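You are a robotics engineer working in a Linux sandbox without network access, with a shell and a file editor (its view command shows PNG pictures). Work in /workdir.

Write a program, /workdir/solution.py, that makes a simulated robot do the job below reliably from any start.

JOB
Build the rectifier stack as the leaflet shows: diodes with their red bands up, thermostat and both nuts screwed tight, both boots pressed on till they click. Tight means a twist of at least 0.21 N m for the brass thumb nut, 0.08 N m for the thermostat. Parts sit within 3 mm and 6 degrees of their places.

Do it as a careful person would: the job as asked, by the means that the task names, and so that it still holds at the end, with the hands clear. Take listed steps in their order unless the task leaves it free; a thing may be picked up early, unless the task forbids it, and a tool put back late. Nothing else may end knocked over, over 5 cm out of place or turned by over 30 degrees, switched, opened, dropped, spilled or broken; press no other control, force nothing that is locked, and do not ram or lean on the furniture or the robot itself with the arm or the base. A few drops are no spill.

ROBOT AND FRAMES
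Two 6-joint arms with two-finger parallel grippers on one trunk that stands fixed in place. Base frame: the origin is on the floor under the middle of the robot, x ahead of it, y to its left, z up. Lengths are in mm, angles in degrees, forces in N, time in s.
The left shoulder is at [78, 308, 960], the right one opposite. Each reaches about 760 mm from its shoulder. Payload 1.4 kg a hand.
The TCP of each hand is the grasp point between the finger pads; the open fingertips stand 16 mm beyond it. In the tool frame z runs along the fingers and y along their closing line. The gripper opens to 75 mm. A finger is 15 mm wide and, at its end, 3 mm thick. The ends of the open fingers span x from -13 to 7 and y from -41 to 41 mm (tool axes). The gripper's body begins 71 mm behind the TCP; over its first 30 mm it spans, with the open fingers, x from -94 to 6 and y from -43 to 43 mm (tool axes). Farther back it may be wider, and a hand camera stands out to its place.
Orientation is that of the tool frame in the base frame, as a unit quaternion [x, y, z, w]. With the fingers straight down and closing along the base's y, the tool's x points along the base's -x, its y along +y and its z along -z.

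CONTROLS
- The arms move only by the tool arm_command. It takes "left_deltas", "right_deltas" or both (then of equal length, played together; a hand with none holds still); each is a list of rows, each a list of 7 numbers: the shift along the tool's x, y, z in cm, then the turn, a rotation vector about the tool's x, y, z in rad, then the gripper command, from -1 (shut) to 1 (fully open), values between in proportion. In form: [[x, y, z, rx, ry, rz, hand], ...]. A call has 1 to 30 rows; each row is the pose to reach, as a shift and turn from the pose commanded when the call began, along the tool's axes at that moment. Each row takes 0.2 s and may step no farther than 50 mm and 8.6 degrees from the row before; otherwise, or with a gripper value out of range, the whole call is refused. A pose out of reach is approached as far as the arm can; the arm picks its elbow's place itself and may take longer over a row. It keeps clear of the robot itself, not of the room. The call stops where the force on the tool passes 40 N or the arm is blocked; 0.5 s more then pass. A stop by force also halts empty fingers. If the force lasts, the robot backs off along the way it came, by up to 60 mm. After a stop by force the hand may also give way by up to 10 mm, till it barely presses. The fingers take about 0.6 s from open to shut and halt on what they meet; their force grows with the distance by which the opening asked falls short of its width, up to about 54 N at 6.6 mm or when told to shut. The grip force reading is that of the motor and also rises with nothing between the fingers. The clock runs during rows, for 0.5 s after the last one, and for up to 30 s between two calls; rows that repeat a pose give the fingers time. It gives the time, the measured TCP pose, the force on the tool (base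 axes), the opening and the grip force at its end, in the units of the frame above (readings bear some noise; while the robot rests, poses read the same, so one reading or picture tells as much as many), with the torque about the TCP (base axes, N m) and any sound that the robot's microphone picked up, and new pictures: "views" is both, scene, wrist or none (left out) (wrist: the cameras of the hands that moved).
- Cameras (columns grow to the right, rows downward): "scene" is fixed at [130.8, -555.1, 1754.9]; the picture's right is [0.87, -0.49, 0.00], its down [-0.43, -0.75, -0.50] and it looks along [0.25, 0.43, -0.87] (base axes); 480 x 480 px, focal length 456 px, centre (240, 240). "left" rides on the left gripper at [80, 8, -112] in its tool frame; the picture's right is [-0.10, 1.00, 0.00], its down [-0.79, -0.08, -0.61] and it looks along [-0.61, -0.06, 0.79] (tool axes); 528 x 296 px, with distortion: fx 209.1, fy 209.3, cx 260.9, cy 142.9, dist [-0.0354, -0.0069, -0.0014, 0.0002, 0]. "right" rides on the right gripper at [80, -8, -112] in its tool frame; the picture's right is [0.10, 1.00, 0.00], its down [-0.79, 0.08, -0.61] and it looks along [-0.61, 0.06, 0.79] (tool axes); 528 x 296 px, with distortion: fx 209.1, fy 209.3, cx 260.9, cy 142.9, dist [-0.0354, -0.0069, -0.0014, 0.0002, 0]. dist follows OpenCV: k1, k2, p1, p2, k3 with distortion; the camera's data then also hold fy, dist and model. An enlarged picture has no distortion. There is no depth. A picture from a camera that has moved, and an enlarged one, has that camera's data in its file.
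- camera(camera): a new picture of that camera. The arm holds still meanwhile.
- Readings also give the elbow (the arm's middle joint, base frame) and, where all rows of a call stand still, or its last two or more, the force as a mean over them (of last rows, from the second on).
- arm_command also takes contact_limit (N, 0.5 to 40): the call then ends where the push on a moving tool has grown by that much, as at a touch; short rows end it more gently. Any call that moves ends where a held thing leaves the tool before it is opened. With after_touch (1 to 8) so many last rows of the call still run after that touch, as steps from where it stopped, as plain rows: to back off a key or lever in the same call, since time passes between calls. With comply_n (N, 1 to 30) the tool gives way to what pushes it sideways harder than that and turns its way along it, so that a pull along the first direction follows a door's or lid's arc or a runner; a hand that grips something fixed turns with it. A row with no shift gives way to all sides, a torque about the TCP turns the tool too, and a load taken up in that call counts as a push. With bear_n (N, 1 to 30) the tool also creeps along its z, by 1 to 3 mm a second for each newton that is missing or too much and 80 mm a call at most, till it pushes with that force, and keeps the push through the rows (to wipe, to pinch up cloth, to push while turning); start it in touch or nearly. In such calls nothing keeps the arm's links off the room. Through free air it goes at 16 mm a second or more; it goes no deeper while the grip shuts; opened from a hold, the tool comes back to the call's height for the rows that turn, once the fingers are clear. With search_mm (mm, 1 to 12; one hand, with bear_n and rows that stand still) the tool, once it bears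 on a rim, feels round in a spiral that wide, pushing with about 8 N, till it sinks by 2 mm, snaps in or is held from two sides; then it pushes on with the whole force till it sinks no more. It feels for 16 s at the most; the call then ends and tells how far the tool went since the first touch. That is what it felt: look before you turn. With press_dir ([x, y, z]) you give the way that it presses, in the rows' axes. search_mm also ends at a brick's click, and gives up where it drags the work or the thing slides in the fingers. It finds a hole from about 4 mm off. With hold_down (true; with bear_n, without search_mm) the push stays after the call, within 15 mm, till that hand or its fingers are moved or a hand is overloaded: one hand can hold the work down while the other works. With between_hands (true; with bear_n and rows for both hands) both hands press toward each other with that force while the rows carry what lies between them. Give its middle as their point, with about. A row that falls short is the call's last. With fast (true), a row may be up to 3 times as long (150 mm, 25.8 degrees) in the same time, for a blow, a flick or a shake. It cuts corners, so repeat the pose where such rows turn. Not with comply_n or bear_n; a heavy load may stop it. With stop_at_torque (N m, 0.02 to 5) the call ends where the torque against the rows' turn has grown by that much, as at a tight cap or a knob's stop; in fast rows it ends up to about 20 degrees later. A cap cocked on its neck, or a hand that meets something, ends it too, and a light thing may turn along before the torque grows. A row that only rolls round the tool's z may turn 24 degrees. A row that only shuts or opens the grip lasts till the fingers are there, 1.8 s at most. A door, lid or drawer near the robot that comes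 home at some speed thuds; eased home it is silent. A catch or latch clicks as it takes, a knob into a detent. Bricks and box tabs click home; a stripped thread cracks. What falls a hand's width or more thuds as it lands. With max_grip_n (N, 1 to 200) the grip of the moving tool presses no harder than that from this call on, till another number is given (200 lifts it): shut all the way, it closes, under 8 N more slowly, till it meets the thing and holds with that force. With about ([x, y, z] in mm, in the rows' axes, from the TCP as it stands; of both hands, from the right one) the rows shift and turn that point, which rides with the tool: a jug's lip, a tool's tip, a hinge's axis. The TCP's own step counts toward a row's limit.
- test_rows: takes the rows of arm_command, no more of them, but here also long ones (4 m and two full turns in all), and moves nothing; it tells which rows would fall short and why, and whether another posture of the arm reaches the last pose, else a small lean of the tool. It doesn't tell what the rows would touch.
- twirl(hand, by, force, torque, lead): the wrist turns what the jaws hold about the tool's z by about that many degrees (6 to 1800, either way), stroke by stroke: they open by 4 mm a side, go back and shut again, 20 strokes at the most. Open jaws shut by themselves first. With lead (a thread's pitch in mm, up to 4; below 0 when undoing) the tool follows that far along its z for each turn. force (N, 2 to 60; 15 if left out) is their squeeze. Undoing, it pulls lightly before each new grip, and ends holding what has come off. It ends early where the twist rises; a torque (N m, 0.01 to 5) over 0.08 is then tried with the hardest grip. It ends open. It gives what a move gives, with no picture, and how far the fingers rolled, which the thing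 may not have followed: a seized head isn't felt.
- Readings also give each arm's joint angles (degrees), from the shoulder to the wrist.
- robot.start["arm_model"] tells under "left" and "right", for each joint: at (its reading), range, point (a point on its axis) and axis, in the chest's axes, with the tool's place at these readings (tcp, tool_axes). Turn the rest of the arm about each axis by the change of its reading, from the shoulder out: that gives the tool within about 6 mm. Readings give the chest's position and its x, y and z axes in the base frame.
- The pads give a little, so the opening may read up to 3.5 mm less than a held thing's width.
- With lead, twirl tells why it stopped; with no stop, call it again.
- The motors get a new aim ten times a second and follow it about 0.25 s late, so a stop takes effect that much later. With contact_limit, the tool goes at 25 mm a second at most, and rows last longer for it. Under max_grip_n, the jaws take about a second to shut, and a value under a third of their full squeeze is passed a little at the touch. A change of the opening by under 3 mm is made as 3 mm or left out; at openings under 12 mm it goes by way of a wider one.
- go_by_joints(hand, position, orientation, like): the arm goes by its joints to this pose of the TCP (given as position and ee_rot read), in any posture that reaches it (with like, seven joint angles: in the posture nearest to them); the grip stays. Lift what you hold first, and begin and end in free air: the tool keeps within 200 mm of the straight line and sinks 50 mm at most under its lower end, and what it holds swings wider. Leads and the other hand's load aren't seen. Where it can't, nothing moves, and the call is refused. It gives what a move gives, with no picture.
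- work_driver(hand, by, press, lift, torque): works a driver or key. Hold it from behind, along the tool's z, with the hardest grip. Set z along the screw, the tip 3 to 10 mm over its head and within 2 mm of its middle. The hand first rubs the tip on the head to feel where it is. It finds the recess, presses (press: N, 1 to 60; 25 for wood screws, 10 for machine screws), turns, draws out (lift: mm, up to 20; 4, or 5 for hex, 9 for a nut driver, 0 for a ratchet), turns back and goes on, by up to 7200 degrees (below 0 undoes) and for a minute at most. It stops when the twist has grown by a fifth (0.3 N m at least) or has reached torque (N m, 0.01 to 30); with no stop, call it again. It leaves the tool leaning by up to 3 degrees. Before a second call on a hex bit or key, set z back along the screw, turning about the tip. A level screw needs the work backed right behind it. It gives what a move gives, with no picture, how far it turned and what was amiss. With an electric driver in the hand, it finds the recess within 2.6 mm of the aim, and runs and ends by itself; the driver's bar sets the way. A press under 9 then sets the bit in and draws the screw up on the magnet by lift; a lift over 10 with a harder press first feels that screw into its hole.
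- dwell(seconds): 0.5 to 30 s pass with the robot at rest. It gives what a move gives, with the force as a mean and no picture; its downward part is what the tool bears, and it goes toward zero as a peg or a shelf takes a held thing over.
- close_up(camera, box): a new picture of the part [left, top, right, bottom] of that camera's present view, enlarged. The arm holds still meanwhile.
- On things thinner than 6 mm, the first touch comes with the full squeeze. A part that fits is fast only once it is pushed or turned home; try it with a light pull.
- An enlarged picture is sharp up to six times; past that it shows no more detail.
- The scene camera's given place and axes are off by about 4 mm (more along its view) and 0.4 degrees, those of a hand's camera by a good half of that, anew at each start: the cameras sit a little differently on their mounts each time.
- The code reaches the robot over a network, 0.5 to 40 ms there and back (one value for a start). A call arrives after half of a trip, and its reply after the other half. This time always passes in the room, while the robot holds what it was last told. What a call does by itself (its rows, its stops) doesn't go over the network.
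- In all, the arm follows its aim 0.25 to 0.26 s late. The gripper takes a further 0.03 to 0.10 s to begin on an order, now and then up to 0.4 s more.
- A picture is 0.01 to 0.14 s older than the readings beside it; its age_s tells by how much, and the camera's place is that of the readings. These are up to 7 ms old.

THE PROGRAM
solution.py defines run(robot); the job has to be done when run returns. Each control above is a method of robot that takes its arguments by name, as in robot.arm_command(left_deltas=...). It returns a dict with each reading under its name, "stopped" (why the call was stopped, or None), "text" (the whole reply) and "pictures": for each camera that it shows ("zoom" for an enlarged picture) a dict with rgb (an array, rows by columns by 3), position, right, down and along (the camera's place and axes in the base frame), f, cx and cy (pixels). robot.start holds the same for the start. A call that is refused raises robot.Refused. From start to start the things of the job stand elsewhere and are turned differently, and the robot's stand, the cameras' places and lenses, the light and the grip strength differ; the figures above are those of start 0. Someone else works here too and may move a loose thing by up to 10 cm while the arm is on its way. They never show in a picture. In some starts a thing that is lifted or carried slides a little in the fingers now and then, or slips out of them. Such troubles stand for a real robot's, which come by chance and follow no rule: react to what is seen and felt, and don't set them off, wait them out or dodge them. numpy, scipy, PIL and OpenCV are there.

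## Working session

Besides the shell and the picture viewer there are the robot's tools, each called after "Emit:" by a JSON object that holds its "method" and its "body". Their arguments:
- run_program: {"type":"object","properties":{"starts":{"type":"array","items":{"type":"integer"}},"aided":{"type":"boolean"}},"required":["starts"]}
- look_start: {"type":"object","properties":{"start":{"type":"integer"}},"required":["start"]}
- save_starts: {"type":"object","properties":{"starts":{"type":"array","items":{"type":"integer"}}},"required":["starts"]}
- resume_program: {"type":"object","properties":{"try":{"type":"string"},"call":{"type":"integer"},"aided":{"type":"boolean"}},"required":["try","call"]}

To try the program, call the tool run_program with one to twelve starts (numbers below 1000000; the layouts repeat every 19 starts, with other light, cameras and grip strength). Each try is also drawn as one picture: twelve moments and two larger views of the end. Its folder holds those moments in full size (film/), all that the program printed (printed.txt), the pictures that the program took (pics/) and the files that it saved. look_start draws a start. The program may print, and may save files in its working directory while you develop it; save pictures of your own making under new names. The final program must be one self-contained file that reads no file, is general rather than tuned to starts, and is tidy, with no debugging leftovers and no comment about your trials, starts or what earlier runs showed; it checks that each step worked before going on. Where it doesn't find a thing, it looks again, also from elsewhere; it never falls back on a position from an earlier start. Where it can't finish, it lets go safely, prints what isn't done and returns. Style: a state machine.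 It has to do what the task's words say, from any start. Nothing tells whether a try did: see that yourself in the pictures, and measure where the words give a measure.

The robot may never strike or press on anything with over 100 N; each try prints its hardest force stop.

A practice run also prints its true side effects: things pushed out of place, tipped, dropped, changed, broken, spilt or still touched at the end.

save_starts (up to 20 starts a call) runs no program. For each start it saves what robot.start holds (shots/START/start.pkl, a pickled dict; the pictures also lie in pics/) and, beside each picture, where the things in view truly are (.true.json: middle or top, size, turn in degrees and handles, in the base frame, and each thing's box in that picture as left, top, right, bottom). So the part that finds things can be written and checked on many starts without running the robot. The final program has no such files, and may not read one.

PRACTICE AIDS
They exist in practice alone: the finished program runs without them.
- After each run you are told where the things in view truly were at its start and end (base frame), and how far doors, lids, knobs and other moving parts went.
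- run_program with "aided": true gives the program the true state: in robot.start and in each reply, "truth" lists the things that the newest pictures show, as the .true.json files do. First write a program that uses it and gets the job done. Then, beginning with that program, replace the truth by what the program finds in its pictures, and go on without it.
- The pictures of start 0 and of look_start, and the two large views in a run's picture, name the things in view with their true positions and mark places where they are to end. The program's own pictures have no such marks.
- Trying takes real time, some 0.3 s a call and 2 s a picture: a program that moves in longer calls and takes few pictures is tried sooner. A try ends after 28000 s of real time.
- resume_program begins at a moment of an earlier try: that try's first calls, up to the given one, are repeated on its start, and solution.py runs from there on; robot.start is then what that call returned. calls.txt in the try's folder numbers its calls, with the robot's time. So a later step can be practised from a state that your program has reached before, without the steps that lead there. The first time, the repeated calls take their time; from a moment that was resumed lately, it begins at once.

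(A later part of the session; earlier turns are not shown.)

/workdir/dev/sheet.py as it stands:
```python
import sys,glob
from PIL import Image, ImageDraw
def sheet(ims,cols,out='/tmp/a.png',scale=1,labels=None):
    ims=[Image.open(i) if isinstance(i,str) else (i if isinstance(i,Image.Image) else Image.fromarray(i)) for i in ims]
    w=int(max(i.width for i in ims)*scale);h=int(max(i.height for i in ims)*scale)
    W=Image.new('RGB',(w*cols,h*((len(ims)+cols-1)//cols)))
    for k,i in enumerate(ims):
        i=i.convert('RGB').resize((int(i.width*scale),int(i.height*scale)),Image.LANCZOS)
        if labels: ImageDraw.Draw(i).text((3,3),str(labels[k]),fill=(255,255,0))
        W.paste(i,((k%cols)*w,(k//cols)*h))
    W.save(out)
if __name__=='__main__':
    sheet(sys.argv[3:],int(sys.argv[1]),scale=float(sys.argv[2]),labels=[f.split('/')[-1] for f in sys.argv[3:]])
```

```bash
cd /workdir/dev; cat parts.py arm.py; cat off.py ed.py
```

```text
# --------------------------------------------------------------- the parts
# Each part's frame has its origin at the middle of its underside, z up as it is built in.

PLATE_Z = 45.0
STUD_X = 97.0
STUD_TOP = 110.0
PIN_Y = -53.0
TAB_X, POST_Y, POST_TOP = 56.0, -78.0, 20.0
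DIODE_PITCH = 53.0
REST_Z = 12.0
FIN_END, FIN_PITCH = 66.0, 9.923


def circle(r, z, n=8, x=0.0, y=0.0):
    a = (np.arange(n) + 0.5) * 2 * np.pi / n
    return np.c_[x + r * np.cos(a), y + r * np.sin(a), np.full(n, float(z))]


def grid(xs, ys, z):
    return np.array([(x, y, z) for x in xs for y in ys], float)


def base_shape():
    s = Shape().loop(rect(-119.3, 119.3, -69.3, 69.3), PLATE_Z).block(-120, 120, -70, 70, 0, PLATE_Z)
    s.lines += [((x, -70, 0), (x, 70, 0)) for x in (-120, 120)]
    for side in (-1, 1):
        s.drum(side * STUD_X, 0, 4, PLATE_Z, STUD_TOP - 1, rims=(0,)).ring(side * STUD_X, 0, STUD_TOP, 3)
        s.loop(rect(side * 88 - 10, side * 88 + 10, -63, -43), PLATE_Z)
    return s.drum(0, PIN_Y, 2, PLATE_Z, PLATE_Z + 7.6)


def strip_shape(half, thick):
    s = Shape().block(-113, 113, -half, half, 0, thick)
    return s.ring(-STUD_X, 0, thick, 7.5).ring(STUD_X, 0, thick, 7.5)


def bar_shape(x):
    edge = [(-113, -25), (x - 15, -25), (x - 15, -92), (x + 15, -92), (x + 15, -25), (113, -25), (113, 25), (-113, 25)]
    s = strip_shape(25, 4).slab(edge, 0, 4).block(x - 15, x + 15, -92, -25, 0, 4)
    s.lines += [((x - 15, y, 4), (x + 15, y, 4)) for y in (-34, -56)]
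    return s.drum(x, POST_Y, 4, 4, POST_TOP - 1, rims=(0,)).ring(x, POST_Y, POST_TOP, 3.1)


def locator_shape():
    s = strip_shape(27, 6).slab(rect(-113, 113, -27, 27), 0, 6)
    for k in (-1, 0, 1):
        s.ring(k * DIODE_PITCH, 0, 6, 21.5)
    return s


def cooler_shape():
    s = strip_shape(27, 9.8).slab(rect(-113, 113, -27, 27), 0, 9.8).block(-FIN_END, FIN_END, -27, 27, 9.8, 36)
    s.lines += [((x, y, 9.8), (x, y, 36)) for x in (-FIN_END, FIN_END) for y in (-27, 27)]
    s.lines += [((x, -27, 9.8), (x, 27, 9.8)) for x in (-FIN_END, FIN_END)]
    for x in FIN_PITCH * np.arange(14) - FIN_END:
        s.loop(rect(x, x + 3, -27, 27), 36)
    return s


def tube_shape(radius, height, bore, bevel=0.25):
    return Shape().drum(0, 0, radius, bevel, height - bevel).ring(0, 0, height - bevel, bore).ring(0, 0, bevel, bore)


def diode_shape():
    return Shape().drum(0, 0, 21, 1.2, 19).ring(0, 0, 20, 16.3)


def nut_shape():
    return Shape().drum(0, 0, 14.35, 4.2, 13.8).drum(0, 0, 9, 0, 4.2, rims=(0,)).ring(0, 0, 13.8, 4.35).ring(0, 0, 0, 4.35)


def boot_shape():
    return Shape().drum(0, 0, 9.5, 0, 20).drum(0, 0, 7, 20, 23, rims=(1,)).ring(0, 0, 0, 5.3)


def thermostat_shape():
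    return Shape().drum(0, 0, 11, 9, 20).drum(0, 0, 10, 20, 21, rims=(1,)).drum(0, 0, 8.6, 0, 9, rims=(0,)).ring(0, 0, 0, 2.6) \
        .block(-5, 5, -5, 5, 21, 27)


class Look:
    """How a part shows from above in one way of lying: coloured marks, and a halo round them."""

    def __init__(self, marks, halo, rest=None, turns=1, tilt=1.0, lift=1.5):
        self.marks, self.halo = marks, np.asarray(halo, float)
        self.rest = np.eye(4) if rest is None else rest
        self.turns, self.tilt, self.lift = turns, tilt, lift


class Kind:
    """A sort of part. Long parts have no radius."""

    def __init__(self, name, count, shape, height, radius, looks):
        self.name, self.count, self.shape, self.height, self.radius, self.looks = name, count, shape, height, radius, looks


def raised(z):
    return pose(None, (0, 0, z))


def on_side(radius, height):
    """The pose of a round part that lies with its top toward x."""
    return pose(rot_y(np.pi / 2), (-height / 2, 0, radius))


def flat_looks(marks, halo, rest, turns, tilt, lift):
    """The looks of a flat part on its rest of that height, and on the table."""
    return [Look([(colour, pts + z * UP) for colour, pts in marks], halo + z * UP, raised(z), turns, t, l)
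            for z, t, l in ((rest, tilt, lift), (0, 2, 1.5))]


def strip_halo(z):
    return np.r_[grid((-95, -30, 0, 30, 95), (-39, 39), z), grid((-126, 126), (-14, 14), z)]


def bar_kind(name, x, band):
    marks = [('copper', grid(np.linspace(-105, 105, 7), (-17, 17), 4)), ('copper', grid((x - 8, x + 8), (-65, -86), 4)),
             (band, grid((x - 7, x + 7), (-42, -50), 4))]
    return Kind(name, 1, bar_shape(x), 4, None, flat_looks(marks, strip_halo(4), 10, 60, 7, 6))


def boot_kind(colour):
    lying = Look([(colour, grid((-7, 0, 7), (-4, 4), 12))], circle(21, 9, 12), on_side(9.5, 23), 8)
    upright = Look([(colour, circle(4, 22, 6))], circle(19, 18, 12))
    return Kind(colour + ' boot', 1, boot_shape(), 23, 9.5, [lying, upright])


BASE = Kind('lower heat sink', 1, base_shape(), PLATE_Z, None, [Look(
    [('grey', grid(np.linspace(-105, 105, 6), (-25, 15, 55), PLATE_Z)), ('grey', grid((-50, -17, 17, 50), (-55,), PLATE_Z))],
    np.r_[grid((-90, -30, 30, 90), (-92, 92), PLATE_Z), grid((-142, 142), (-45, 0, 45), PLATE_Z)], None, 48)])
LOWER_BAR = bar_kind('lower bar', -TAB_X, 'blue')
UPPER_BAR = bar_kind('upper bar', TAB_X, 'red')
LOCATOR = Kind('locator', 1, locator_shape(), 6, None, flat_looks(
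    [('red', grid((-106, -84, -27, 27, 84, 106), (-19, 19), 6))], strip_halo(6), REST_Z, 60, 3, 5))
COOLER = Kind('upper heat sink', 1, cooler_shape(), 36, None, [Look(
    [('black', grid((-55, -18, 18, 55), (-18, 0, 18), 30)), ('black', grid((-106, -84, 84, 106), (-17, 17), 8))],
    np.r_[grid((-45, 0, 45), (-62, 62), 18), grid((-100, 100), (-41, 41), 8), grid((-127, 127), (-14, 14), 8)], None, 60)])
DIODE = Kind('diode', 3, diode_shape(), 20, 21, [Look(
    [('red', circle(18, 20, 12)), ('pale', circle(8, 20))], circle(33, 20, 12))])
SLEEVE = Kind('sleeve', 2, tube_shape(7, 36, 4.4), 36, 7, [
    Look([('white', circle(5.4, 36)), ('pale', np.r_[circle(2, 14, 3), circle(2, 26, 3)])], circle(15, 36, 12)),
    Look([('white', grid((-13, -4, 4, 13), (-2, 2), 12))], np.r_[grid((-12, 0, 12), (-14, 14), 8), grid((-26, 26), (0,), 8)],
         on_side(7, 36), 16)])
COLLAR = Kind('collar', 2, tube_shape(14, 8, 4.5), 8, 14, [Look([('purple', circle(9.5, 8))], circle(23, 8, 12))])
WASHER = Kind('washer', 2, tube_shape(12, 3, 5.1, 0), 3, 12, flat_looks([('slate', circle(8.5, 3))], circle(19, 3, 12), REST_Z, 1, 2, 2))
NUT = Kind('nut', 2, nut_shape(), 14, 14.5, [Look([('brass', circle(9.5, 14))], circle(24, 14, 12))])
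THERMOSTAT = Kind('thermostat', 1, thermostat_shape(), 20, 11, [
    Look([('orange', grid((2, 7), (-6, 0, 6), 14))], circle(24, 10, 12), on_side(11, 20), 12, 6),
    Look([('orange', circle(7, 18))], circle(21, 18, 12))])
WASHER_REST = Kind('washer rest', 1, Shape().block(-45, 45, -16, 16, 0, 4).block(-32, -19, -21, 21, 0, 11).block(19, 32, -21, 21, 0, 11),
                   11, None, [])
BLUE_BOOT, RED_BOOT = boot_kind('blue'), boot_kind('red')
LOOSE_KINDS = (LOWER_BAR, UPPER_BAR, LOCATOR, COOLER, DIODE, COLLAR, NUT, THERMOSTAT, BLUE_BOOT, RED_BOOT, WASHER, SLEEVE)

# ------------------------------------------------------------------ an arm


class Trouble(Exception):
    """Something went other than planned, and the state at hand can't mend it."""


class Arm:
    """One arm. Its methods take true poses of the fingers."""

    def __init__(self, robot, hand):
        self.robot, self.hand, self.side = robot, hand, SIDE[hand]
        self.model = ArmModel(hand)
        self.reply = robot.start
        self.commanded = self.read()
        self.opening = self.gap
        self.adrift = False
        self.hold = None
        self.lags = []
        self.lens = robot.start['pictures'][hand]
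        self.balance = np.ones(3, np.float32)

    def read(self):
        R = Rotation.from_quat(self.reply[self.hand + '_ee_rot']).as_matrix()
        return pose(R, self.reply[self.hand + '_position'])

    @property
    def gap(self):
        return float(self.reply[self.hand + '_finger_gap'])

    @property
    def force(self):
        return np.array(self.reply[self.hand + '_force'], float)

    @property
    def torque(self):
        return np.array(self.reply[self.hand + '_wrist_torque'], float)

    @property
    def tool(self):
        return self.model.tool(self.read())

    @property
    def aim(self):
        return self.model.tool(self.commanded)

    def play(self, commands, openings=None, **options):
        """One call with these poses (as the motors read them); gives why it stopped, if it did."""
        openings = [self.opening] * len(commands) if openings is None else openings
        back = inv(self.commanded)
        rows = []
        for T, opening in zip(commands, openings):
            D = back @ T
            grip = np.clip(2 * opening / FULL_GAP - 1, -1, 1)
            rows.append([float(v) for v in (*D[:3, 3] / 10, *rotvec(D[:3, :3]), grip)])
        self.reply = self.robot.arm_command(**{self.hand + '_deltas': rows}, **options)
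        self.opening = openings[-1]
        stopped, short = self.reply['stopped'], 'out of reach' in self.reply['text']
        if short and max(np.divide(apart(self.read(), commands[-1]), (9, 4))) > 1:
            stopped = stopped or 'the pose is out of reach'
        self.commanded = self.read() if stopped else commands[-1]
        self.adrift |= bool(stopped or short)
        if stopped and 'left the tool' in stopped:
            raise Trouble('a part slipped out of the fingers')
        return stopped

    def anchor(self):
        """In free air, set the command anew where a call has shifted it by an unknown amount."""
        if self.adrift:
            T = self.read()
            try:
                self.reply = self.robot.go_by_joints(hand=self.hand, position=T[:3, 3].tolist(),
                                                     orientation=Rotation.from_matrix(T[:3, :3]).as_quat().tolist(),
                                                     like=list(self.reply[self.hand + '_joint angles']))
            except self.robot.Refused:
                return
            self.commanded, self.adrift = T, False

    def heard(self, sound):
        return any(line.startswith('heard') and sound in line for line in self.reply['text'].split('\n'))

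    def run(self, commands, **options):
        """Play any number of rows, split where they step too far."""
        rows, last = [], self.commanded
        for T in commands:
            d, a = apart(last, T)
            pieces = int(max(np.ceil(d / 48), np.ceil(a / 8.3), 1))
            rows += [blend(last, T, (k + 1) / pieces) for k in range(pieces)]
            last = T
        while rows:
            count = next((k for k, T in enumerate(rows[:30]) if apart(self.commanded, T)[1] > 160), 30)
            stopped = self.play(rows[:count], **options)
            if stopped:
                return stopped
            rows = rows[count:]
        return None

    def rows(self, tools, step):
        """Commands that pass through the tool poses at an even pace, easing in and out."""
        cost = np.cumsum([0] + [max(d / step, a / min(7.0, step / 2), 1e-6) for d, a in map(apart, tools, tools[1:])])
        n = int(np.ceil(cost[-1]))
        marks = np.linspace(0, 1, n + 1)[1:] if n < 3 else np.r_[0.4, np.linspace(1.2, n - 0.2, n), n + 0.6, n + 1] / (n + 1)
        places = np.minimum(np.interp(marks * cost[-1], cost, np.arange(len(tools))), len(tools) - 1 - 1e-9)
        return [self.model.command(blend(tools[int(k)], tools[int(k) + 1], k % 1)) for k in places]

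    def arc(self, tool, count=16):
        """The tool poses on the way to a pose when each joint turns evenly."""
        q0, q1 = solve_arm(self.hand, self.commanded), solve_arm(self.hand, self.model.command(tool))
        return np.array([self.model.tool(arm_chain(self.hand, q)[2]) for q in np.linspace(q0, q1, count)[:-1]] + [tool])

    def swing(self, tool, step=40.0):
        self.anchor()
        return self.run(self.rows(self.arc(tool), step))

    def line(self, tool, step=20.0, **options):
        """Go straight to a pose."""
        return self.run(self.rows([self.aim, tool], step), **options)

    def rise(self, height, step=12.0):
        """Go straight up, or down for a height below zero."""
        return self.line(shifted(self.aim, height * UP), step)

    def note_lag(self):
        """In free air, note how far the fingers have come to rest from their aim."""
        tool, aim = self.tool, self.aim
        self.lags = self.lags[-3:] + [np.r_[tool[:3, 3] - aim[:3, 3], rotvec(tool[:3, :3] @ aim[:3, :3].T)]]

    def toward(self, tool):
        """The aim that puts the fingers at a pose if they trail it as they have lately."""
        return twist(tool, -np.mean(self.lags, 0), tool[:3, 3])

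    def grip(self, opening, **options):
        """Move the fingers and wait for them."""
        self.play([self.commanded] * 3, [opening] * 3, **options)
        return self.gap

    def picture(self, points=None, margin=12.0, grow=1.5):
        """A view enlarged to the given points and a margin (mm) round them; else of all above the gripper."""
        height, width = self.lens['rgb'].shape[:2]
        centre, f = np.array([self.lens['cx'], self.lens['cy']]), self.lens['f']
        low, high = centre + f * np.array([-0.93, -0.68]), centre + f * np.array([0.93, 0.36])
        if points is not None:
            c = apply(inv(self.model.camera(self.read())), points)
            depth = np.maximum(c[:, 2:], 30)
            xy = np.clip(c[:, :2] / depth, -1.3, 1.3)
            px = centre + f * xy * (1 + self.lens['dist'][0] * (xy ** 2).sum(1, keepdims=True))
            low, high = (np.clip(v, 0, (width, centre[1] + 0.4 * f)) for v in
                         ((px - f * margin / depth).min(0), (px + f * margin / depth).max(0)))
        size = np.array([width, height], float)
        half = size * np.clip(((high - low) / size).max(), 1 / 5.5, 1) / 2
        middle = np.clip((low + high) / 2, half, size - half)
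        box = [float(v) for v in (*(middle - half), *(middle + half))]
        shot = self.robot.close_up(camera=self.hand, box=box)['pictures']['zoom']
        u, _, vt = np.linalg.svd(np.c_[shot['right'], shot['down'], shot['along']])
        read = pose(u @ vt, shot['position']) @ inv(self.model.mount)
        view = View(shot, self.model.camera(read))
        view.read, view.arm = read, self
        view.blocked = hand_mask(view, view.T @ self.model.fingers, self.gap, grow)
        return view


def polar_pose(hand, azimuth, radius, z, lean=0.0, turn=0.0):
    """A tool pose by its bearing (degrees, outward positive) and distance from the arm's axis."""
    a = np.radians(azimuth) * SIDE[hand]
    p = arm_base(hand) + radius * np.array([np.cos(a), np.sin(a), 0])
    return pose(tool_rot(a + np.radians(turn), np.radians(lean)), (p[0], p[1], z))
# offline helpers: job=get('026_start5',335,'INSPECT')
import sys; sys.path.insert(0,"/workdir/dev"); from dv import *
os.chdir('/tmp'); sys.path.insert(0,'/workdir/dev')
exec(compile(''.join(open('/workdir/dev/%s.py'%n).read() for n in 'kin fit parts hand arm calviews find plan job trace'.split()),'sol','exec'),globals())
ROBOT=None
def get(run,call,state): return unsnap(pickle.load(open('/workdir/runs/%s/snaps.pkl'%run,'rb')),(call,state))
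_C={}
def runinfo(run):
    if run not in _C:
        d='/workdir/runs/'+run; L=pickle.load(open(d+'/log.pkl','rb')); fs=sorted(glob.glob(d+'/pics/*_zoom.png'),key=lambda f:int(os.path.basename(f).split('_')[0]))
        cs=[(n,k['camera']) for n,name,k,r in L if name=='close_up']; fs=fs[-len(cs):]
        _C[run]=(dict((n,(f,h)) for (n,h),f in zip(cs,fs)),L,pickle.load(open(d+'/snaps.pkl','rb')))
    return _C[run]
def before(run,call):
    S=runinfo(run)[2]; ks=[k for k in S if k[0]!='mat' and k[0]<call]; return unsnap(S,ks[-1])
def pic(run,call,job=None,grow=1.5):
    P,L,S=runinfo(run); f,h=P[call]; job=job or before(run,call); arm=[a for a in job.arms if a.hand==h][0]
    shot=json.load(open(f[:-4]+'.json')); shot['rgb']=cv2.imread(f)[...,::-1]
    arm.reply=[r for n,name,k,r in L if n<call and name!='close_up' and h+'_finger_gap' in r][-1]
    u,_,vt=np.linalg.svd(np.c_[shot['right'],shot['down'],shot['along']]); read=pose(u@vt,shot['position'])@inv(arm.model.mount)
    v=View(shot,arm.model.camera(read)); v.read,v.arm=read,arm; v.blocked=hand_mask(v,v.T@arm.model.fingers,arm.gap,grow); return v
def show(items,cols=2,scale=.62):
    fs=[]
    for i,(v,shape,T,*o) in enumerate(items): overlay([v],shape,T,o[0] if o else (),'/tmp/s%d.jpg'%i); fs.append('/tmp/s%d.jpg'%i)
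    os.system('python3 /workdir/dev/sheet.py %d %f %s'%(cols,scale,' '.join(fs)))
def sub(name,*pairs):
    p='/workdir/dev/'+name+'.py'; s=open(p).read()
    for a,b in zip(pairs[::2],pairs[1::2]):
        assert s.count(a)==1,(name,s.count(a),a[:70])
        s=s.replace(a,b)
    open(p,'w').write(s)
def between(name,a,b,new):
    p='/workdir/dev/'+name+'.py'; s=open(p).read(); assert s.count(a)==1,(name,s.count(a),a); i=s.index(a); j=s.index(b,i+1) if b else len(s)
    open(p,'w').write(s[:i]+new+s[j:])
```

```bash
cd /workdir/dev; cat fit.py
```

```text
# ------------------------------------------------------------------ shapes


class Shape:
    """Sharp edges and solids of a rigid thing, in its own frame (z up)."""

    def __init__(self):
        self.lines, self.rings, self.cones, self.boxes, self.drums = [], [], [], [], []

    def loop(self, corners, z):
        pts = [(x, y, z) for x, y in corners]
        self.lines += list(zip(pts, pts[1:] + pts[:1]))
        return self

    def slab(self, corners, z0, z1):
        return self.loop(corners, z0).loop(corners, z1)

    def block(self, x0, x1, y0, y1, z0, z1):
        self.boxes.append((x0, y0, z0, x1, y1, z1))
        return self

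    def ring(self, x, y, z, r):
        self.rings.append((x, y, z, r))
        return self

    def drum(self, x, y, r, z0, z1, rims=(0, 1)):
        self.drums.append((x, y, r, z0, z1))
        self.cones.append((x, y, r, z0, z1))
        for k in rims:
            self.ring(x, y, (z0, z1)[k], r)
        return self

    def add(self, other, x=0.0, y=0.0, z=0.0):
        d = np.array([x, y, z])
        self.lines += [(d + a, d + b) for a, b in other.lines]
        self.rings += [(a + x, b + y, c + z, r) for a, b, c, r in other.rings]
        self.cones += [(a + x, b + y, r, c + z, e + z) for a, b, r, c, e in other.cones]
        self.drums += [(a + x, b + y, r, c + z, e + z) for a, b, r, c, e in other.drums]
        self.boxes += [tuple(np.add(b, np.tile(d, 2))) for b in other.boxes]
        return self

    def outline(self, eye, step):
        """Points and directions of the edges that an eye at `eye` could see."""
        lines = list(self.lines)
        for x, y, r, z0, z1 in self.cones:
            dx, dy = eye[0] - x, eye[1] - y
            dist = np.hypot(dx, dy)
            if dist > 1.05 * r:
                for side in (-1, 1):
                    a = np.arctan2(dy, dx) + side * np.arccos(r / dist)
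                    u, v = x + r * np.cos(a), y + r * np.sin(a)
                    lines.append(((u, v, z0), (u, v, z1)))
        pts, dirs = [], []
        for a, b in lines:
            a, d = np.asarray(a, float), np.subtract(b, a)
            length = np.linalg.norm(d)
            n = int(np.clip(length / step, 2, 40))
            pts.append(a + np.outer((np.arange(n) + 0.5) / n, d))
            dirs.append(np.tile(d / length, (n, 1)))
        for x, y, z, r in self.rings:
            n = int(np.clip(2 * np.pi * r / step, 12, 64))
            a = np.arange(n) * 2 * np.pi / n
            pts.append(np.c_[x + r * np.cos(a), y + r * np.sin(a), np.full(n, z)])
            dirs.append(np.c_[-np.sin(a), np.cos(a), np.zeros(n)])
        pts, dirs = np.vstack(pts), np.vstack(dirs)
        seen = ~self.hides(eye, pts, -0.25)
        return pts[seen], dirs[seen]

    def hides(self, eye, pts, grow=0.0):
        """Which of the points lie behind one of the solids, each grown by `grow`."""
        d = pts - eye
        d = np.where(np.abs(d) < 1e-9, 1e-9, d)
        behind = np.zeros(len(pts), bool)
        for box in self.boxes:
            t0 = (np.array(box[:3]) - grow - eye) / d
            t1 = (np.array(box[3:]) + grow - eye) / d
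            near, far = np.minimum(t0, t1).max(1), np.maximum(t0, t1).min(1)
            behind |= (near < far) & (near < 1) & (far > 0)
        flat = d[:, 0] ** 2 + d[:, 1] ** 2
        for x, y, r, z0, z1 in self.drums:
            ex, ey = eye[0] - x, eye[1] - y
            mid = -(ex * d[:, 0] + ey * d[:, 1]) / flat
            gap = mid ** 2 - (ex * ex + ey * ey - (r + grow) ** 2) / flat
            half = np.sqrt(np.maximum(gap, 0))
            t0, t1 = (z0 - grow - eye[2]) / d[:, 2], (z1 + grow - eye[2]) / d[:, 2]
            near = np.maximum(mid - half, np.minimum(t0, t1))
            far = np.minimum(mid + half, np.maximum(t0, t1))
            behind |= (gap > 0) & (near < far) & (near < 1) & (far > 0)
        return behind

    def hulls(self):
        """The corners of each solid."""
        boxes = [[(x, y, z) for x in b[0::3] for y in b[1::3] for z in b[2::3]] for b in self.boxes]
        drums = [np.r_[circle(r, z0, 10, x, y), circle(r, z1, 10, x, y)] for x, y, r, z0, z1 in self.drums]
        return [np.array(hull, float) for hull in boxes + drums]

    def distance(self, pts):
        """How far points are from the nearest solid; negative inside."""
        nearest = np.full(pts.shape[:-1], np.inf)
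        for box in np.array(self.boxes).reshape(-1, 2, 3):
            out = np.maximum(box[0] - pts, pts - box[1])
            nearest = np.minimum(nearest, np.linalg.norm(np.maximum(out, 0), axis=-1) + np.minimum(out.max(-1), 0))
        for x, y, r, z0, z1 in self.drums:
            side = np.hypot(pts[..., 0] - x, pts[..., 1] - y) - r
            end = np.maximum(z0 - pts[..., 2], pts[..., 2] - z1)
            nearest = np.minimum(nearest, np.hypot(np.maximum(side, 0), np.maximum(end, 0)) + np.minimum(np.maximum(side, end), 0))
        return nearest


def rect(x0, x1, y0, y1):
    return [(x0, y0), (x1, y0), (x1, y1), (x0, y1)]


# ---------------------------------------------------------------- pictures


class View:
    """An undistorted picture with the pose that its camera is taken to have."""

    def __init__(self, picture, T):
        self.rgb = np.ascontiguousarray(picture['rgb'])
        self.smooth = cv2.GaussianBlur(self.rgb.astype(np.float32), (0, 0), 0.7)
        self.f = float(picture['f'])
        self.centre = np.array([picture['cx'], picture['cy']], float) - 0.5
        self.height, self.width = self.rgb.shape[:2]
        self.T = T
        self.blocked = np.zeros((self.height, self.width), bool)
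        self.colours = {}
        self._tensor = None

    @property
    def eye(self):
        return self.T[:3, 3]

    def project(self, pts):
        """Pixels and depths of points."""
        c = (np.asarray(pts, float) - self.eye) @ self.T[:3, :3]
        depth = c[..., 2]
        return self.centre + self.f * c[..., :2] / np.maximum(depth, 1.0)[..., None], depth

    def rays(self, px):
        xy = (np.asarray(px, float) - self.centre) / self.f
        return np.concatenate([xy, np.ones(xy.shape[:-1] + (1,))], -1) @ self.T[:3, :3].T

    def on_plane(self, px, z):
        ray = self.rays(px)
        return self.eye + ray * ((z - self.eye[2]) / np.minimum(ray[..., 2], -1e-3))[..., None]

    def shows(self, pts, margin=3):
        px, depth = self.project(pts)
        ok = (depth > 30) & (px > margin).all(-1) & (px < (self.width - 1 - margin, self.height - 1 - margin)).all(-1)
        at = np.where(ok[..., None], px, 0).round().astype(int)
        return ok & ~self.blocked[at[..., 1], at[..., 0]]

    def sample(self, px, image=None):
        px = np.asarray(px, np.float32)
        grid = px.reshape(-1, px.shape[-2], 2) if px.ndim > 2 else px.reshape(1, -1, 2)
        out = cv2.remap(self.smooth if image is None else image, grid, None, cv2.INTER_LINEAR,
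                        borderMode=cv2.BORDER_REPLICATE)
        return out.reshape(px.shape[:-1] + out.shape[2:])

    def edge_maps(self):
        """Saturated edge strength across each of twelve directions."""
        if self._tensor is None:
            img = cv2.GaussianBlur(self.smooth, (0, 0), 0.9)
            img = img / np.sqrt(img.mean(2, keepdims=True) / 160 + 0.2)
            gx, gy = (cv2.Sobel(img, cv2.CV_32F, *o, scale=0.125) for o in ((1, 0), (0, 1)))
            xx, xy, yy = (gx * gx).sum(2), (gx * gy).sum(2), (gy * gy).sum(2)
            maps = []
            for a in np.arange(12) * np.pi / 12:
                c, s = float(np.cos(a)), float(np.sin(a))
                across = c * c * xx + 2 * c * s * xy + s * s * yy
                g = np.maximum(across - 3 * (xx + yy - across), 0)
                maps.append(np.where(self.blocked, 0.15, g / (g + 30)).astype(np.float32))
            self._tensor = maps
        return self._tensor


# ------------------------------------------------ fitting shapes to pictures


def hidden(view, pts, others):
    """Which points lie behind one of the other shapes, given as (shape, pose)."""
    behind = np.zeros(len(pts), bool)
    for shape, T in others:
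        back = inv(T)
        behind |= shape.hides(apply(back, view.eye), apply(back, pts), 1.0)
    return behind


def visible_edges(view, shape, T, others=(), spacing=5.0):
    """Edge points of a shape at pose T that the view shows, with their pixels and normals."""
    shape = shape[view] if isinstance(shape, dict) else shape
    eye = apply(inv(T), view.eye)
    step = spacing * max(np.linalg.norm(eye), 100.0) / view.f
    pts, dirs = shape.outline(eye, step)
    pts, dirs = apply(T, pts), dirs @ T[:3, :3].T
    ok = view.shows(pts) & ~hidden(view, pts, others)
    pts, dirs = pts[ok], dirs[ok]
    px = view.project(pts)[0]
    along = view.project(pts + 0.1 * dirs)[0] - px
    along /= np.linalg.norm(along, axis=1, keepdims=True) + 1e-9
    return pts, px, np.c_[along[:, 1], -along[:, 0]]


def find_edges(view, px, normal, reach):
    """Offset along each normal to the best colour step, and how clear that step is."""
    s = np.arange(-reach - 1.5, reach + 1.51, 0.5)
    line = px[:, None] + s[None, :, None] * normal[:, None]
    along = np.c_[-normal[:, 1], normal[:, 0]][:, None]
    profile = sum(view.sample(line + k * along) for k in (-1.6, 0, 1.6)) / 3
    slope = np.linalg.norm(profile[:, 4:] - profile[:, :-4], axis=2) / 2
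    level = np.sqrt(profile[:, 2:-2].mean(2) / 160 + 0.2)
    s = s[2:-2]
    peak = np.zeros_like(slope, bool)
    peak[:, 1:-1] = (slope[:, 1:-1] >= slope[:, :-2]) & (slope[:, 1:-1] > slope[:, 2:])
    g = (slope / level) ** 2
    clear = g / (g + 40)
    merit = np.where(peak, clear * g ** 0.1 * np.exp(-0.8 * (s / reach) ** 2), 0)
    k = np.clip(merit.argmax(1), 1, len(s) - 2)
    rows = np.arange(len(px))
    a, b, c = slope[rows, k - 1], slope[rows, k], slope[rows, k + 1]
    nudge = np.clip(0.25 * (a - c) / np.minimum(a - 2 * b + c, -1e-6), -0.25, 0.25)
    return s[k] + nudge, np.where(merit.max(1) > 0, clear[rows, k], 0)


def twist(T, move, pivot):
    """T after a shift move[:3] and a turn move[3:] about the pivot, both in base axes."""
    R = rot(move[3:])
    return pose(R, pivot + move[:3] - R @ pivot) @ T


class Fit:
    """A fitted pose, the share of edge points that agree with it, and its spread."""

    def __init__(self, T, share=0.0, count=0, cov=None, pivot=None, cost=0.0):
        self.T, self.share, self.count, self.cov, self.pivot, self.cost = T, share, count, cov, pivot, cost

    @property
    def merit(self):
        return self.share - 0.006 * self.cost


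def refine(views, shape, guess, sigma, pivot, others=(), start=None, reaches=(5, 3.5, 2.5, 2, 2)):
    """Robust least-squares fit of a shape's edges; sigma holds the doubt in the guess (mm, degrees)."""
    prior = np.diag(1 / (np.asarray(sigma, float) * np.repeat([1, np.pi / 180], 3)) ** 2)
    move = np.zeros(6) if start is None else start.copy()
    for reach in reaches:
        T = twist(guess, move, pivot)
        rows, offsets, clears = [], [], []
        for view in views:
            pts, px, normal = visible_edges(view, shape, T, others)
            if len(pts) < 3:
                continue
            offset, clear = find_edges(view, px, normal, reach)
            depth = view.project(pts)[1]
            across = np.c_[normal, -(normal * (px - view.centre)).sum(1) / view.f] * (view.f / depth)[:, None]
            across = across @ view.T[:3, :3].T
            rows.append(np.c_[across, np.cross(pts - pivot - move[:3], across)])
            offsets.append(offset)
            clears.append(clear)
        if sum(map(len, rows)) < 10:
            return Fit(T)
        J, offset, clear = np.vstack(rows), np.concatenate(offsets), np.concatenate(clears)
        step = np.zeros(6)
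        for scale in (reach / 2, reach / 3, reach / 4, reach / 5):
            w = clear / (1 + ((offset - J @ step) / scale) ** 2) ** 2 / 0.6 ** 2
            H = J.T @ (w[:, None] * J) + prior
            step = np.linalg.solve(H, J.T @ (w * offset) - prior @ move)
        move += step
    agree = clear * np.exp(-0.5 * ((offset - J @ step) / 0.7) ** 2)
    return Fit(twist(guess, move, pivot), agree.mean(), len(agree), np.linalg.inv(H), pivot,
               min(move @ prior @ move, 60.0))


def edge_sample(view, shape, T, others, count):
    """Some of the edge points that show: their places, their pixels, and the edge map for each."""
    pts, px, normal = visible_edges(view, shape, T, others)
    keep = np.linspace(0, len(pts) - 1, min(len(pts), count)).astype(int)
    return pts[keep], px[keep], (np.arctan2(normal[keep, 1], normal[keep, 0]) * 12 / np.pi).round().astype(int) % 12


def best_shifts(view, shape, T, others, reach, count):
    """The shifts in the picture (pixels) at which the shape's edges match best."""
    pts, px, bins = edge_sample(view, shape, T, others, 260)
    if len(pts) < 10:
        return [], None
    maps = [np.pad(m, reach, constant_values=0.1) for m in view.edge_maps()]
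    total = np.zeros((2 * reach + 1,) * 2, np.float32)
    for (u, v), k in zip(px.round().astype(int), bins):
        total += maps[k][v:v + 2 * reach + 1, u:u + 2 * reach + 1]
    total /= len(pts)
    tops = np.argwhere(total >= cv2.dilate(total, np.ones((7, 7), np.uint8)))
    tops = tops[np.argsort(-total[tops[:, 0], tops[:, 1]])[:count]]
    return [(total[v, u], np.array([u, v]) - reach) for v, u in tops], pts.mean(0)


def best_moves(view, shape, guess, sigma, pivot, others, count):
    """The shifts and turns at which the shape's edges match best, bred from random ones on ever sharper maps."""
    pts, _, bins = edge_sample(view, shape, guess, others, 140)
    if len(pts) < 10:
        return []
    scale, rng = np.asarray(sigma, float) * np.repeat([1, np.pi / 180], 3), np.random.default_rng(0)
    elite = np.zeros((60, 6))
    for spread, blur in ((1, 7), (0.45, 5), (0.3, 3), (0.2, 3), (0.12, 1), (0.06, 1)):
        draws = np.r_[elite, np.repeat(elite, 30, 0) + spread * rng.normal(size=(1800, 6))]
        maps = np.array([cv2.GaussianBlur(cv2.dilate(m, np.ones((blur, blur))), (0, 0), blur / 2.3) for m in view.edge_maps()])
        maps = np.pad(maps, ((0, 0), (1, 1), (1, 1)), constant_values=0.15)
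        moves = draws * scale
        px = view.project(apply_all(pose(rot(moves[:, 3:]), pivot + moves[:, :3]), pts - pivot))[0].round().astype(int) + 1
        score = maps[bins, px[..., 1].clip(0, view.height + 1), px[..., 0].clip(0, view.width + 1)].mean(1)
        elite = draws[np.argsort(0.004 * (draws ** 2).sum(1) - score)[:60]]
    unlike = np.tril(np.linalg.norm(elite[:, None] - elite, axis=2) < 0.5, -1).sum(1) == 0
    return list(elite[unlike][:count] * scale)


def locate(views, shape, guess, sigma, pivot=None, others=(), reach=25, turns=(0,), tries=3, bred=0):
    """Search `reach` pixels around the guess, at each of the turns about the vertical, and by `bred` free moves; then refine."""
    view = views[0]
    pivot = guess[:3, 3] if pivot is None else pivot
    doubt = np.diag((np.asarray(sigma, float) * np.repeat([1, np.pi / 180], 3)) ** 2)
    starts = []
    for turn in np.radians(turns):
        base = np.r_[np.cross(turn * UP, pivot - guess[:3, 3]), turn * UP]
        shifts, middle = best_shifts(view, shape, twist(guess, base, pivot), others, int(reach), tries)
        for score, shift in shifts:
            at = view.project(middle)[0]
            basis = np.r_[np.eye(3), np.cross(np.eye(3), middle - pivot)]
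            J = ((view.project(middle + 0.01 * basis)[0] - at) / 0.01).T
            starts.append((score, base + doubt @ J.T @ np.linalg.solve(J @ doubt @ J.T + 0.01 * np.eye(2), shift)))
    starts = [s for _, s in sorted(starts, key=lambda s: -s[0])[:tries]] + [np.zeros(6)]
    fits = [refine(views, shape, guess, sigma, pivot, others, s, (8, 6, 4, 3, 2.5, 2, 2)) for s in starts]
    if bred:
        fits += [refine(views, shape, guess, sigma, pivot, others, s) for s in best_moves(view, shape, guess, sigma, pivot, others, bred)]
    return max(fits, key=lambda f: f.merit)
```

```bash
cd /workdir/dev; cat hand.py | sed -n 1,150p; grep -n "hidden(" *.py | grep -v "job_v\|^t\|^x\|^e[0-9]" | cut -c1-150
```

```text
# ---------------------------------------------------------------- the hand

FULL_GAP = 75.0
EASY_ELBOW, STRETCHED_ELBOW = np.radians([35, 24])
PLATFORM = Shape().block(-400, 160, -445, 445, 795, 865)


def camera_mount(hand):
    """The pose that the hand's camera is built to have in the tool frame."""
    s = SIDE[hand]
    along = unit([-0.609, -0.0596 * s, 0.7908])
    right = unit(np.cross([-0.787, -0.0772 * s, -0.612], along))
    return pose(np.c_[right, np.cross(along, right), along], (79.6, 7.85 * s, -111.7 + 0.5 * s))


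def hand_hulls(gap):
    """Convex pieces of the gripper (tool frame) for an opening."""
    profile = ((16.0, -5.5, 2.5), (-13.0, -34.0, 8.0), (-36.0, -56.0, 18.0), (-58.0, -78.0, 27.0))
    hulls = []
    for s in (-1, 1):
        cuts = [[(x, s * (gap / 2 + y), z) for x in (7.0, back) for y in (0, thick)] for z, back, thick in profile]
        hulls += [a + b for a, b in zip(cuts, cuts[1:])]
        hulls.append([(x, s * (gap / 2 + y), z) for x in (7, -94) for y in (-50, 27) for z in (-57, -72)])
    hulls.append([(x, y, z) for x in (7, -94) for y in (-48, 48) for z in (-68, -102)])
    return [np.array(h, float) for h in hulls]


def hand_balls(hand, gap):
    """Balls (x, y, z, radius; tool frame) that fill the fingers, the gripper, its camera and the wrist."""
    balls = []
    for s in (-1, 1):
        for z, r in ((14.5, 1.5), (11, 1.8), (7, 2.1), (2, 2.5), (-4, 3.1), (-11, 3.8), (-20, 5.4), (-32, 8), (-48, 11.5)):
            front, back = 6.5 - r, z - 21.5 + 1.4 * r
            for x in np.linspace(back, front, int(np.ceil((front - back) / (3.5 * r))) + 1):
                balls.append((x, s * (gap / 2 + r), z, r))
        balls += [(x, s * (gap / 2 + 17), -64, 10) for x in (-3, -25, -47, -69, -85)]
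    balls += [(x, y, -86, 20) for x in (-14, -44, -74) for y in (-26, 0, 26)]
    balls += [(-44, 0, -125, 34), (-44, 0, -172, 48)]
    balls += [(x, 8 * SIDE[hand], -116, r) for x, r in ((10, 7), (32, 7), (54, 7), (83, 20))]
    return np.array(balls, float)


def body_room(read, opening):
    """How much nearer to its own platform the robot would let the hand come, at poses as the motors read them."""
    half = opening / 2
    balls = np.array([(x, y, z, 17) for x in (-73, -4) for y in (-half - 28, half + 28) for z in (-46, -64)]
                     + [(85, 0, -126, 24), (-44, 0, -188, 32), (0, -half - 5, 16, 16), (0, half + 5, 16, 16)])
    return (PLATFORM.distance(apply_all(read, balls[:, :3])) - balls[:, 3]).min(-1)


def hand_mask(view, tool, gap, grow):
    """The pixels that the gripper hides; `tool` is its pose in the view's frame."""
    mask = np.zeros((view.height, view.width), np.uint8)
    for hull in hand_hulls(gap):
        px = view.project(apply(tool, hull))[0]
        cv2.fillConvexPoly(mask, cv2.convexHull(np.clip(px, -4000, 4000).round().astype(np.int32)), 1)
    k = 2 * int(np.ceil(grow * view.f / 140)) + 1
    return cv2.dilate(mask, cv2.getStructuringElement(cv2.MORPH_ELLIPSE, (k, k))) > 0


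# ------------------------------------------------------------- calibration


class ArmModel:
    """Where the camera and the fingers truly are for a pose that the motors read.

    The unknowns are six joint offsets, the sag of four joints under their load,
    the pose of the arm's foot and the pose of the camera on its mount.
    """

    USUAL = np.r_[np.zeros(6), 0.04, 0.05, 0.35, 0.8, 0, 0, 0, 0, -0.9, 0, np.zeros(6)]
    DOUBT = np.r_[0.8, 0.8, 0.8, 2.2, 2, 2.2, 0.05, 0.2, 0.4, 0.3, 5, 4, 4, 0.5, 0.7, 0.5, 2.5, 2.5, 3, 0.25, 0.25, 0.25]
    MASSES = np.array([0.0, 1.4, 1.0, 0.47, 0.4, 0.9])
    least_elbow = EASY_ELBOW

    def __init__(self, hand):
        self.hand = hand
        self.x = self.USUAL.copy()
        self.mount = camera_mount(hand)
        self.fingers = inv(self.mount)

    def loads(self, q):
        """Gravity's torque on each joint (N m)."""
        p, axes, T = map(np.array, arm_chain(self.hand, q))
        middles = np.array([p[1], (p[1] + p[2]) / 2, (p[2] + p[3]) / 2, p[4], p[5], apply(T, [-44, 0, -90])])
        mass = np.cumsum(self.MASSES[::-1])[::-1, None]
        lever = np.cumsum((self.MASSES[:, None] * middles)[::-1], 0)[::-1] - mass * p
        return 0.00981 * (axes[:, 1] * lever[:, 0] - axes[:, 0] * lever[:, 1])

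    def bend(self, q):
        return np.radians(self.x[:6] + np.r_[0, self.x[6:10], 0] * self.loads(q))

    def foot(self):
        return twist(np.eye(4), np.r_[self.x[10:13], np.radians(self.x[13:16])], arm_base(self.hand))

    def lens(self):
        return self.mount @ pose(rot(np.radians(self.x[19:22])), self.x[16:19])

    def camera(self, read):
        """The true pose of the camera for a tool pose as read."""
        q = solve_arm(self.hand, read)
        return self.foot() @ arm_chain(self.hand, q + self.bend(q))[2] @ self.lens()

    def tool(self, read):
        return self.camera(read) @ self.fingers

    def flange(self, tool):
        """The poses to solve the arm for, to have the fingers truly at `tool`."""
        return inv(self.foot()) @ tool @ inv(self.lens() @ self.fingers)

    def command(self, tool):
        """The pose to command, to have the fingers truly at `tool`; short of it where the elbow would get too straight."""
        q = solve_arm(self.hand, self.flange(tool))
        q = q - self.bend(q - self.bend(q))
        return arm_chain(self.hand, q + max(self.least_elbow - q[2], 0) * np.array([0, -0.5, 1, -0.5, 0, 0]))[2]

    def nodded(self, tool, degrees):
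        """A tool pose with the wrist bent down farther."""
        q = solve_arm(self.hand, self.command(tool))
        return self.tool(arm_chain(self.hand, q + np.radians([0, 0, 0, degrees, 0, 0]))[2])

    def slack(self, tool, opening=FULL_GAP):
        """Room left to the limits of the arm and to the robot's body at true tool poses (mm or degrees)."""
        q = solve_arm(self.hand, self.flange(tool)) - np.radians(self.x[:6])
        q_room = np.degrees(np.minimum(q - JOINT_LOW, JOINT_HIGH - q))
        q_room[..., 3] -= 8 * ramp(np.abs(q[..., 5]), 0.35, 1.05) * (q[..., 3] > 0)
        elbow = 2 * np.degrees(q[..., 2] - self.least_elbow) + 3
        body = body_room(arm_chain(self.hand, q)[2], opening) - 3
        return np.min([elbow, q_room.min(-1), body], 0)

    def sensitivity(self, read, point):
        """How a point that rides with the camera shifts and turns with each unknown."""
        q = solve_arm(self.hand, read)
        p, axes, T = map(np.array, arm_chain(self.hand, q + self.bend(q)))
        camera = T @ self.lens()

        def turns(axis, origin):
            return np.radians(np.c_[np.cross(axis, point - origin), axis])

        joints = turns(axes, p)
        return np.vstack([joints, (joints * self.loads(q)[:, None])[1:5],
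                          np.eye(3, 6), turns(np.eye(3), arm_base(self.hand)),
                          np.c_[camera[:3, :3].T, np.zeros((3, 3))], turns(camera[:3, :3].T, camera[:3, 3])]).T


class Calibration:
    """Estimates both arms' models, and the base's pose, from pictures of the base."""

    NOISE = np.diag(np.r_[[0.6] * 3, np.radians([0.13] * 3)] ** 2)
find.py:180:            ok = view.shows(pts) & ~hidden(view, pts, others)
find.py:216:        seen = (view.shows(pts) & ~hidden(view, pts, others)).mean()
fit.py:183:def hidden(view, pts, others):
fit.py:199:    ok = view.shows(pts) & ~hidden(view, pts, others)
plan.py:449:        costs[k] += 15 * (hidden(view, thing.corners, scene.others(thing)) | ~view.shows(thing.corners)).mean()
```

```bash
cd /workdir/dev; cat trace.py | cut -c1-260
```

```text
import pickle, time, io, os, sys, traceback
G=globals(); OUT=open('trace.txt','w'); SNAPS={}; CALLS=[0]
def fmt(v):
    if isinstance(v,(np.ndarray,list,tuple)): return '['+' '.join(fmt(x) for x in v)+']'
    if isinstance(v,(float,np.floating)): return ('%.2f' if abs(v)<1 else '%.1f')%v
    return str(v)
def TR(*x): OUT.write(' '.join(map(fmt,x))+'\n'); OUT.flush()
def extra(r):
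    t=r['text']
    if 'chest axes' not in t: return ''
    m=' SHORT'+t[t.index('out of reach')+44:].split('\n')[0][:110] if 'out of reach' in t else ''
    t=t[t.index('chest axes'):]; return m+'|'.join(l for l in t[t.index(']]')+2:].split('\n') if l and not l.startswith('stops so far'))[:200]
class Logged:
    def __init__(s,r): s._r=r; s.start=r.start; s.Refused=r.Refused; s.log=[]
    def __getattr__(s,n):
        f=getattr(s._r,n)
        def g(**k):
            try: r=f(**k)
            except s.Refused as e: TR('   REFUSED',n,str(e)[:200]); raise
            CALLS[0]+=1; s.log.append((CALLS[0],n,k,{a:b for a,b in r.items() if a!='pictures'})); return r
        return g
NAMED={id(v):k for k,v in list(G.items()) if isinstance(v,(Kind,Grip)) or isinstance(v,type) and v.__module__==Kind.__module__}
for _k,_gs in GRIPS.items():
    for _i,_g in enumerate(_gs): NAMED[id(_g)]='GRIPS[%s][%d]'%(NAMED[id(_k)],_i)
class PK(pickle.Pickler):
    def persistent_id(s,o): return 'ROBOT' if isinstance(o,Logged) else NAMED.get(id(o))
class UPK(pickle.Unpickler):
    def persistent_load(s,n): return eval(n,G)
def snap(job):
    b=io.BytesIO(); v,job.views=job.views,[]; m=job.scene.open_mat
    if m is not None: job.scene.open_mat=SNAPS.setdefault(('mat',id(m)),m) is m and id(m)
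    keep=[(a,a.reply,a.lens) for a in job.arms]
    for a in job.arms: a.reply={k:x for k,x in a.reply.items() if k!='pictures'}; a.lens=dict(a.lens,rgb=None)
    PK(b).dump(job); job.views=v; job.scene.open_mat=m
    for a,r,l in keep: a.reply,a.lens=r,l
    return b.getvalue()
def unsnap(S,key):
    job=UPK(io.BytesIO(S[key])).load()
    if job.scene.open_mat is not None: job.scene.open_mat=S[('mat',job.scene.open_mat)]
    for a in job.arms: a.lens['rgb']=np.zeros((296,528,3),'u1')
    return job
def short(T): return T[:3,3].round().astype(int).tolist()
def lean_of(T): return int(np.degrees(np.arccos(-np.clip(T[2,2],-1,1)))*np.sign(-T[2,0]))
_step=Job.step
def step(job,state):
    SNAPS[(CALLS[0],state.name)]=snap(job); t=time.process_time()
    TR(CALLS[0],state.name,job.part.kind.name if job.part and state.name not in('SURVEY','CHOOSE_PART','TOW','SITE_BASE') else '')
    nxt=_step(job,state); m=job.move
    if state is State.PLAN and nxt is State.INSPECT: TR('   move',m.purpose,m.arm.hand,'lean',lean_of(m.tool),'w',m.grip.width,'cost',m.cost,'from',short(job.part.T),'r',int(reaches(job.part.middle)[m.arm.hand=='right']),'lying'*bool(job.part.lying),'to',short
    if state is State.SURVEY: TR('   found',' '.join('%s%s%.2f'%(t.kind.name.replace(' ','')[:6],short(t.T)[:2],t.quality) for t in job.scene.things).replace(', ',','),'MISSING',[k.name for k in LOOSE_KINDS if len(job.scene.of(k))<k.count])
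    if state is State.SITE_BASE: TR('   base',short(job.scene.base.T),np.degrees(np.arctan2(*job.scene.base.T[1::-1,0])),job.pull)
    if state is State.SEARCH and job.part: TR('   at',short(job.part.T),'lying'*bool(job.part.lying),job.part.quality)
    if nxt in(State.RECOVER,State.FINISH): TR('   TROUBLE',job.trouble)
    if time.process_time()-t>8: TR('   cpu',time.process_time()-t)
    return nxt
Job.step=step
_seat=Job.look_at_seat
def look_at_seat(job,arm):
    r=_seat(job,arm); f=r[0]; goal=job.goal
    TR('   CHECK',f.merit,f.count,(inv(goal)@f.T)[:3,3],r[1]-job.rise,np.degrees(np.arccos(min(f.T[2,2],1))),'' if r[2] else 'NOT'); return r
Job.look_at_seat=look_at_seat
_play=Arm.play
def play(a,commands,openings=None,**o):
    st=_play(a,commands,openings,**o); fr=sys._getframe(1); chain=[]
    while fr and fr.f_code.co_name!='step': chain.append(fr.f_code.co_name); fr=fr.f_back
    e=extra(a.reply)
    if e or not {'swing','follow_route'}&set(chain):
        TR('   .',CALLS[0],a.hand[0],[c for c in chain if c not in('run','line','play','sink')][0],'z',a.tool[2,3],'lag',a.read()[:3,3]-commands[-1][:3,3],np.degrees(rotvec(a.read()[:3,:3]@commands[-1][:3,:3].T)).round(1).tolist(),'F',a.force.round().astype(in
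    return st
Arm.play=play
_anchor=Arm.anchor
def anchor(a):
    d=a.adrift; c=a.commanded; _anchor(a)
    if d: TR('   . anchor',CALLS[0],'was',a.commanded[:3,3]-c[:3,3],'now',a.read()[:3,3]-a.commanded[:3,3],extra(a.reply))
Arm.anchor=anchor
_locate=locate
def overlay(views,shape,T,others,name):
    ims=[]
    for v in views[:2]:
        k=2; im=cv2.resize(v.rgb,None,fx=k,fy=k,interpolation=cv2.INTER_CUBIC)
        for u,w in (visible_edges(v,shape,T,others)[1]+.5)*k-.5: cv2.circle(im,(int(u*16),int(w*16)),20,(255,255,0),-1,cv2.LINE_AA,4)
        ims.append(im)
    cv2.imwrite(name,np.hstack(ims)[...,::-1],[cv2.IMWRITE_JPEG_QUALITY,80])
def locate(views,shape,guess,sigma,pivot=None,others=(),*a,**k):
    f=_locate(views,shape,guess,sigma,pivot,others,*a,**k); fr=sys._getframe(1); who=fr.f_code.co_name
    while who in('<genexpr>','locate_part'): fr=fr.f_back; who=fr.f_code.co_name
    if who not in('<listcomp>','fit_thing','find_base'):
        p=guess[:3,3] if pivot is None else pivot
        key=(CALLS[0],who); best=BEST.get(key,-9); BEST[key]=max(best,f.merit)
        if f.merit>best:
            TR('   ~',CALLS[0],who,'%.2f/%.2f n%d'%(f.merit,f.share,f.count),'d',apply(f.T@inv(guess),p)-p,'r',np.degrees(rotvec(f.T[:3,:3]@guess[:3,:3].T)))
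            if who!='calibrate': overlay(views,shape,f.T,others,'o%04d_%s.jpg'%key)
    return f
BEST={}
def run(robot):
    global ROBOT
    ROBOT=robot=Logged(robot); t0=time.process_time()
    try:
        if RESUME:
            S=pickle.load(open('/workdir/runs/%s/snaps.pkl'%RESUME[0],'rb')); job=unsnap(S,RESUME[1:]); CALLS[0]=RESUME[1]
            for a in job.arms:
                old=a.read(); a.reply=robot.start if a.hand+'_position' in robot.start else a.reply
                TR('resume',a.hand,*apart(old,a.read()))
            if 'experiment' in G: experiment(job)
            else: job.run(State[RESUME[2]])
        else: Job(robot).run()
    except Exception: TR(traceback.format_exc()); print(traceback.format_exc()[-600:])
    finally:
        pickle.dump(SNAPS,open('snaps.pkl','wb')); pickle.dump(robot.log,open('log.pkl','wb')); TR('END',CALLS[0],'cpu',time.process_time()-t0)
```

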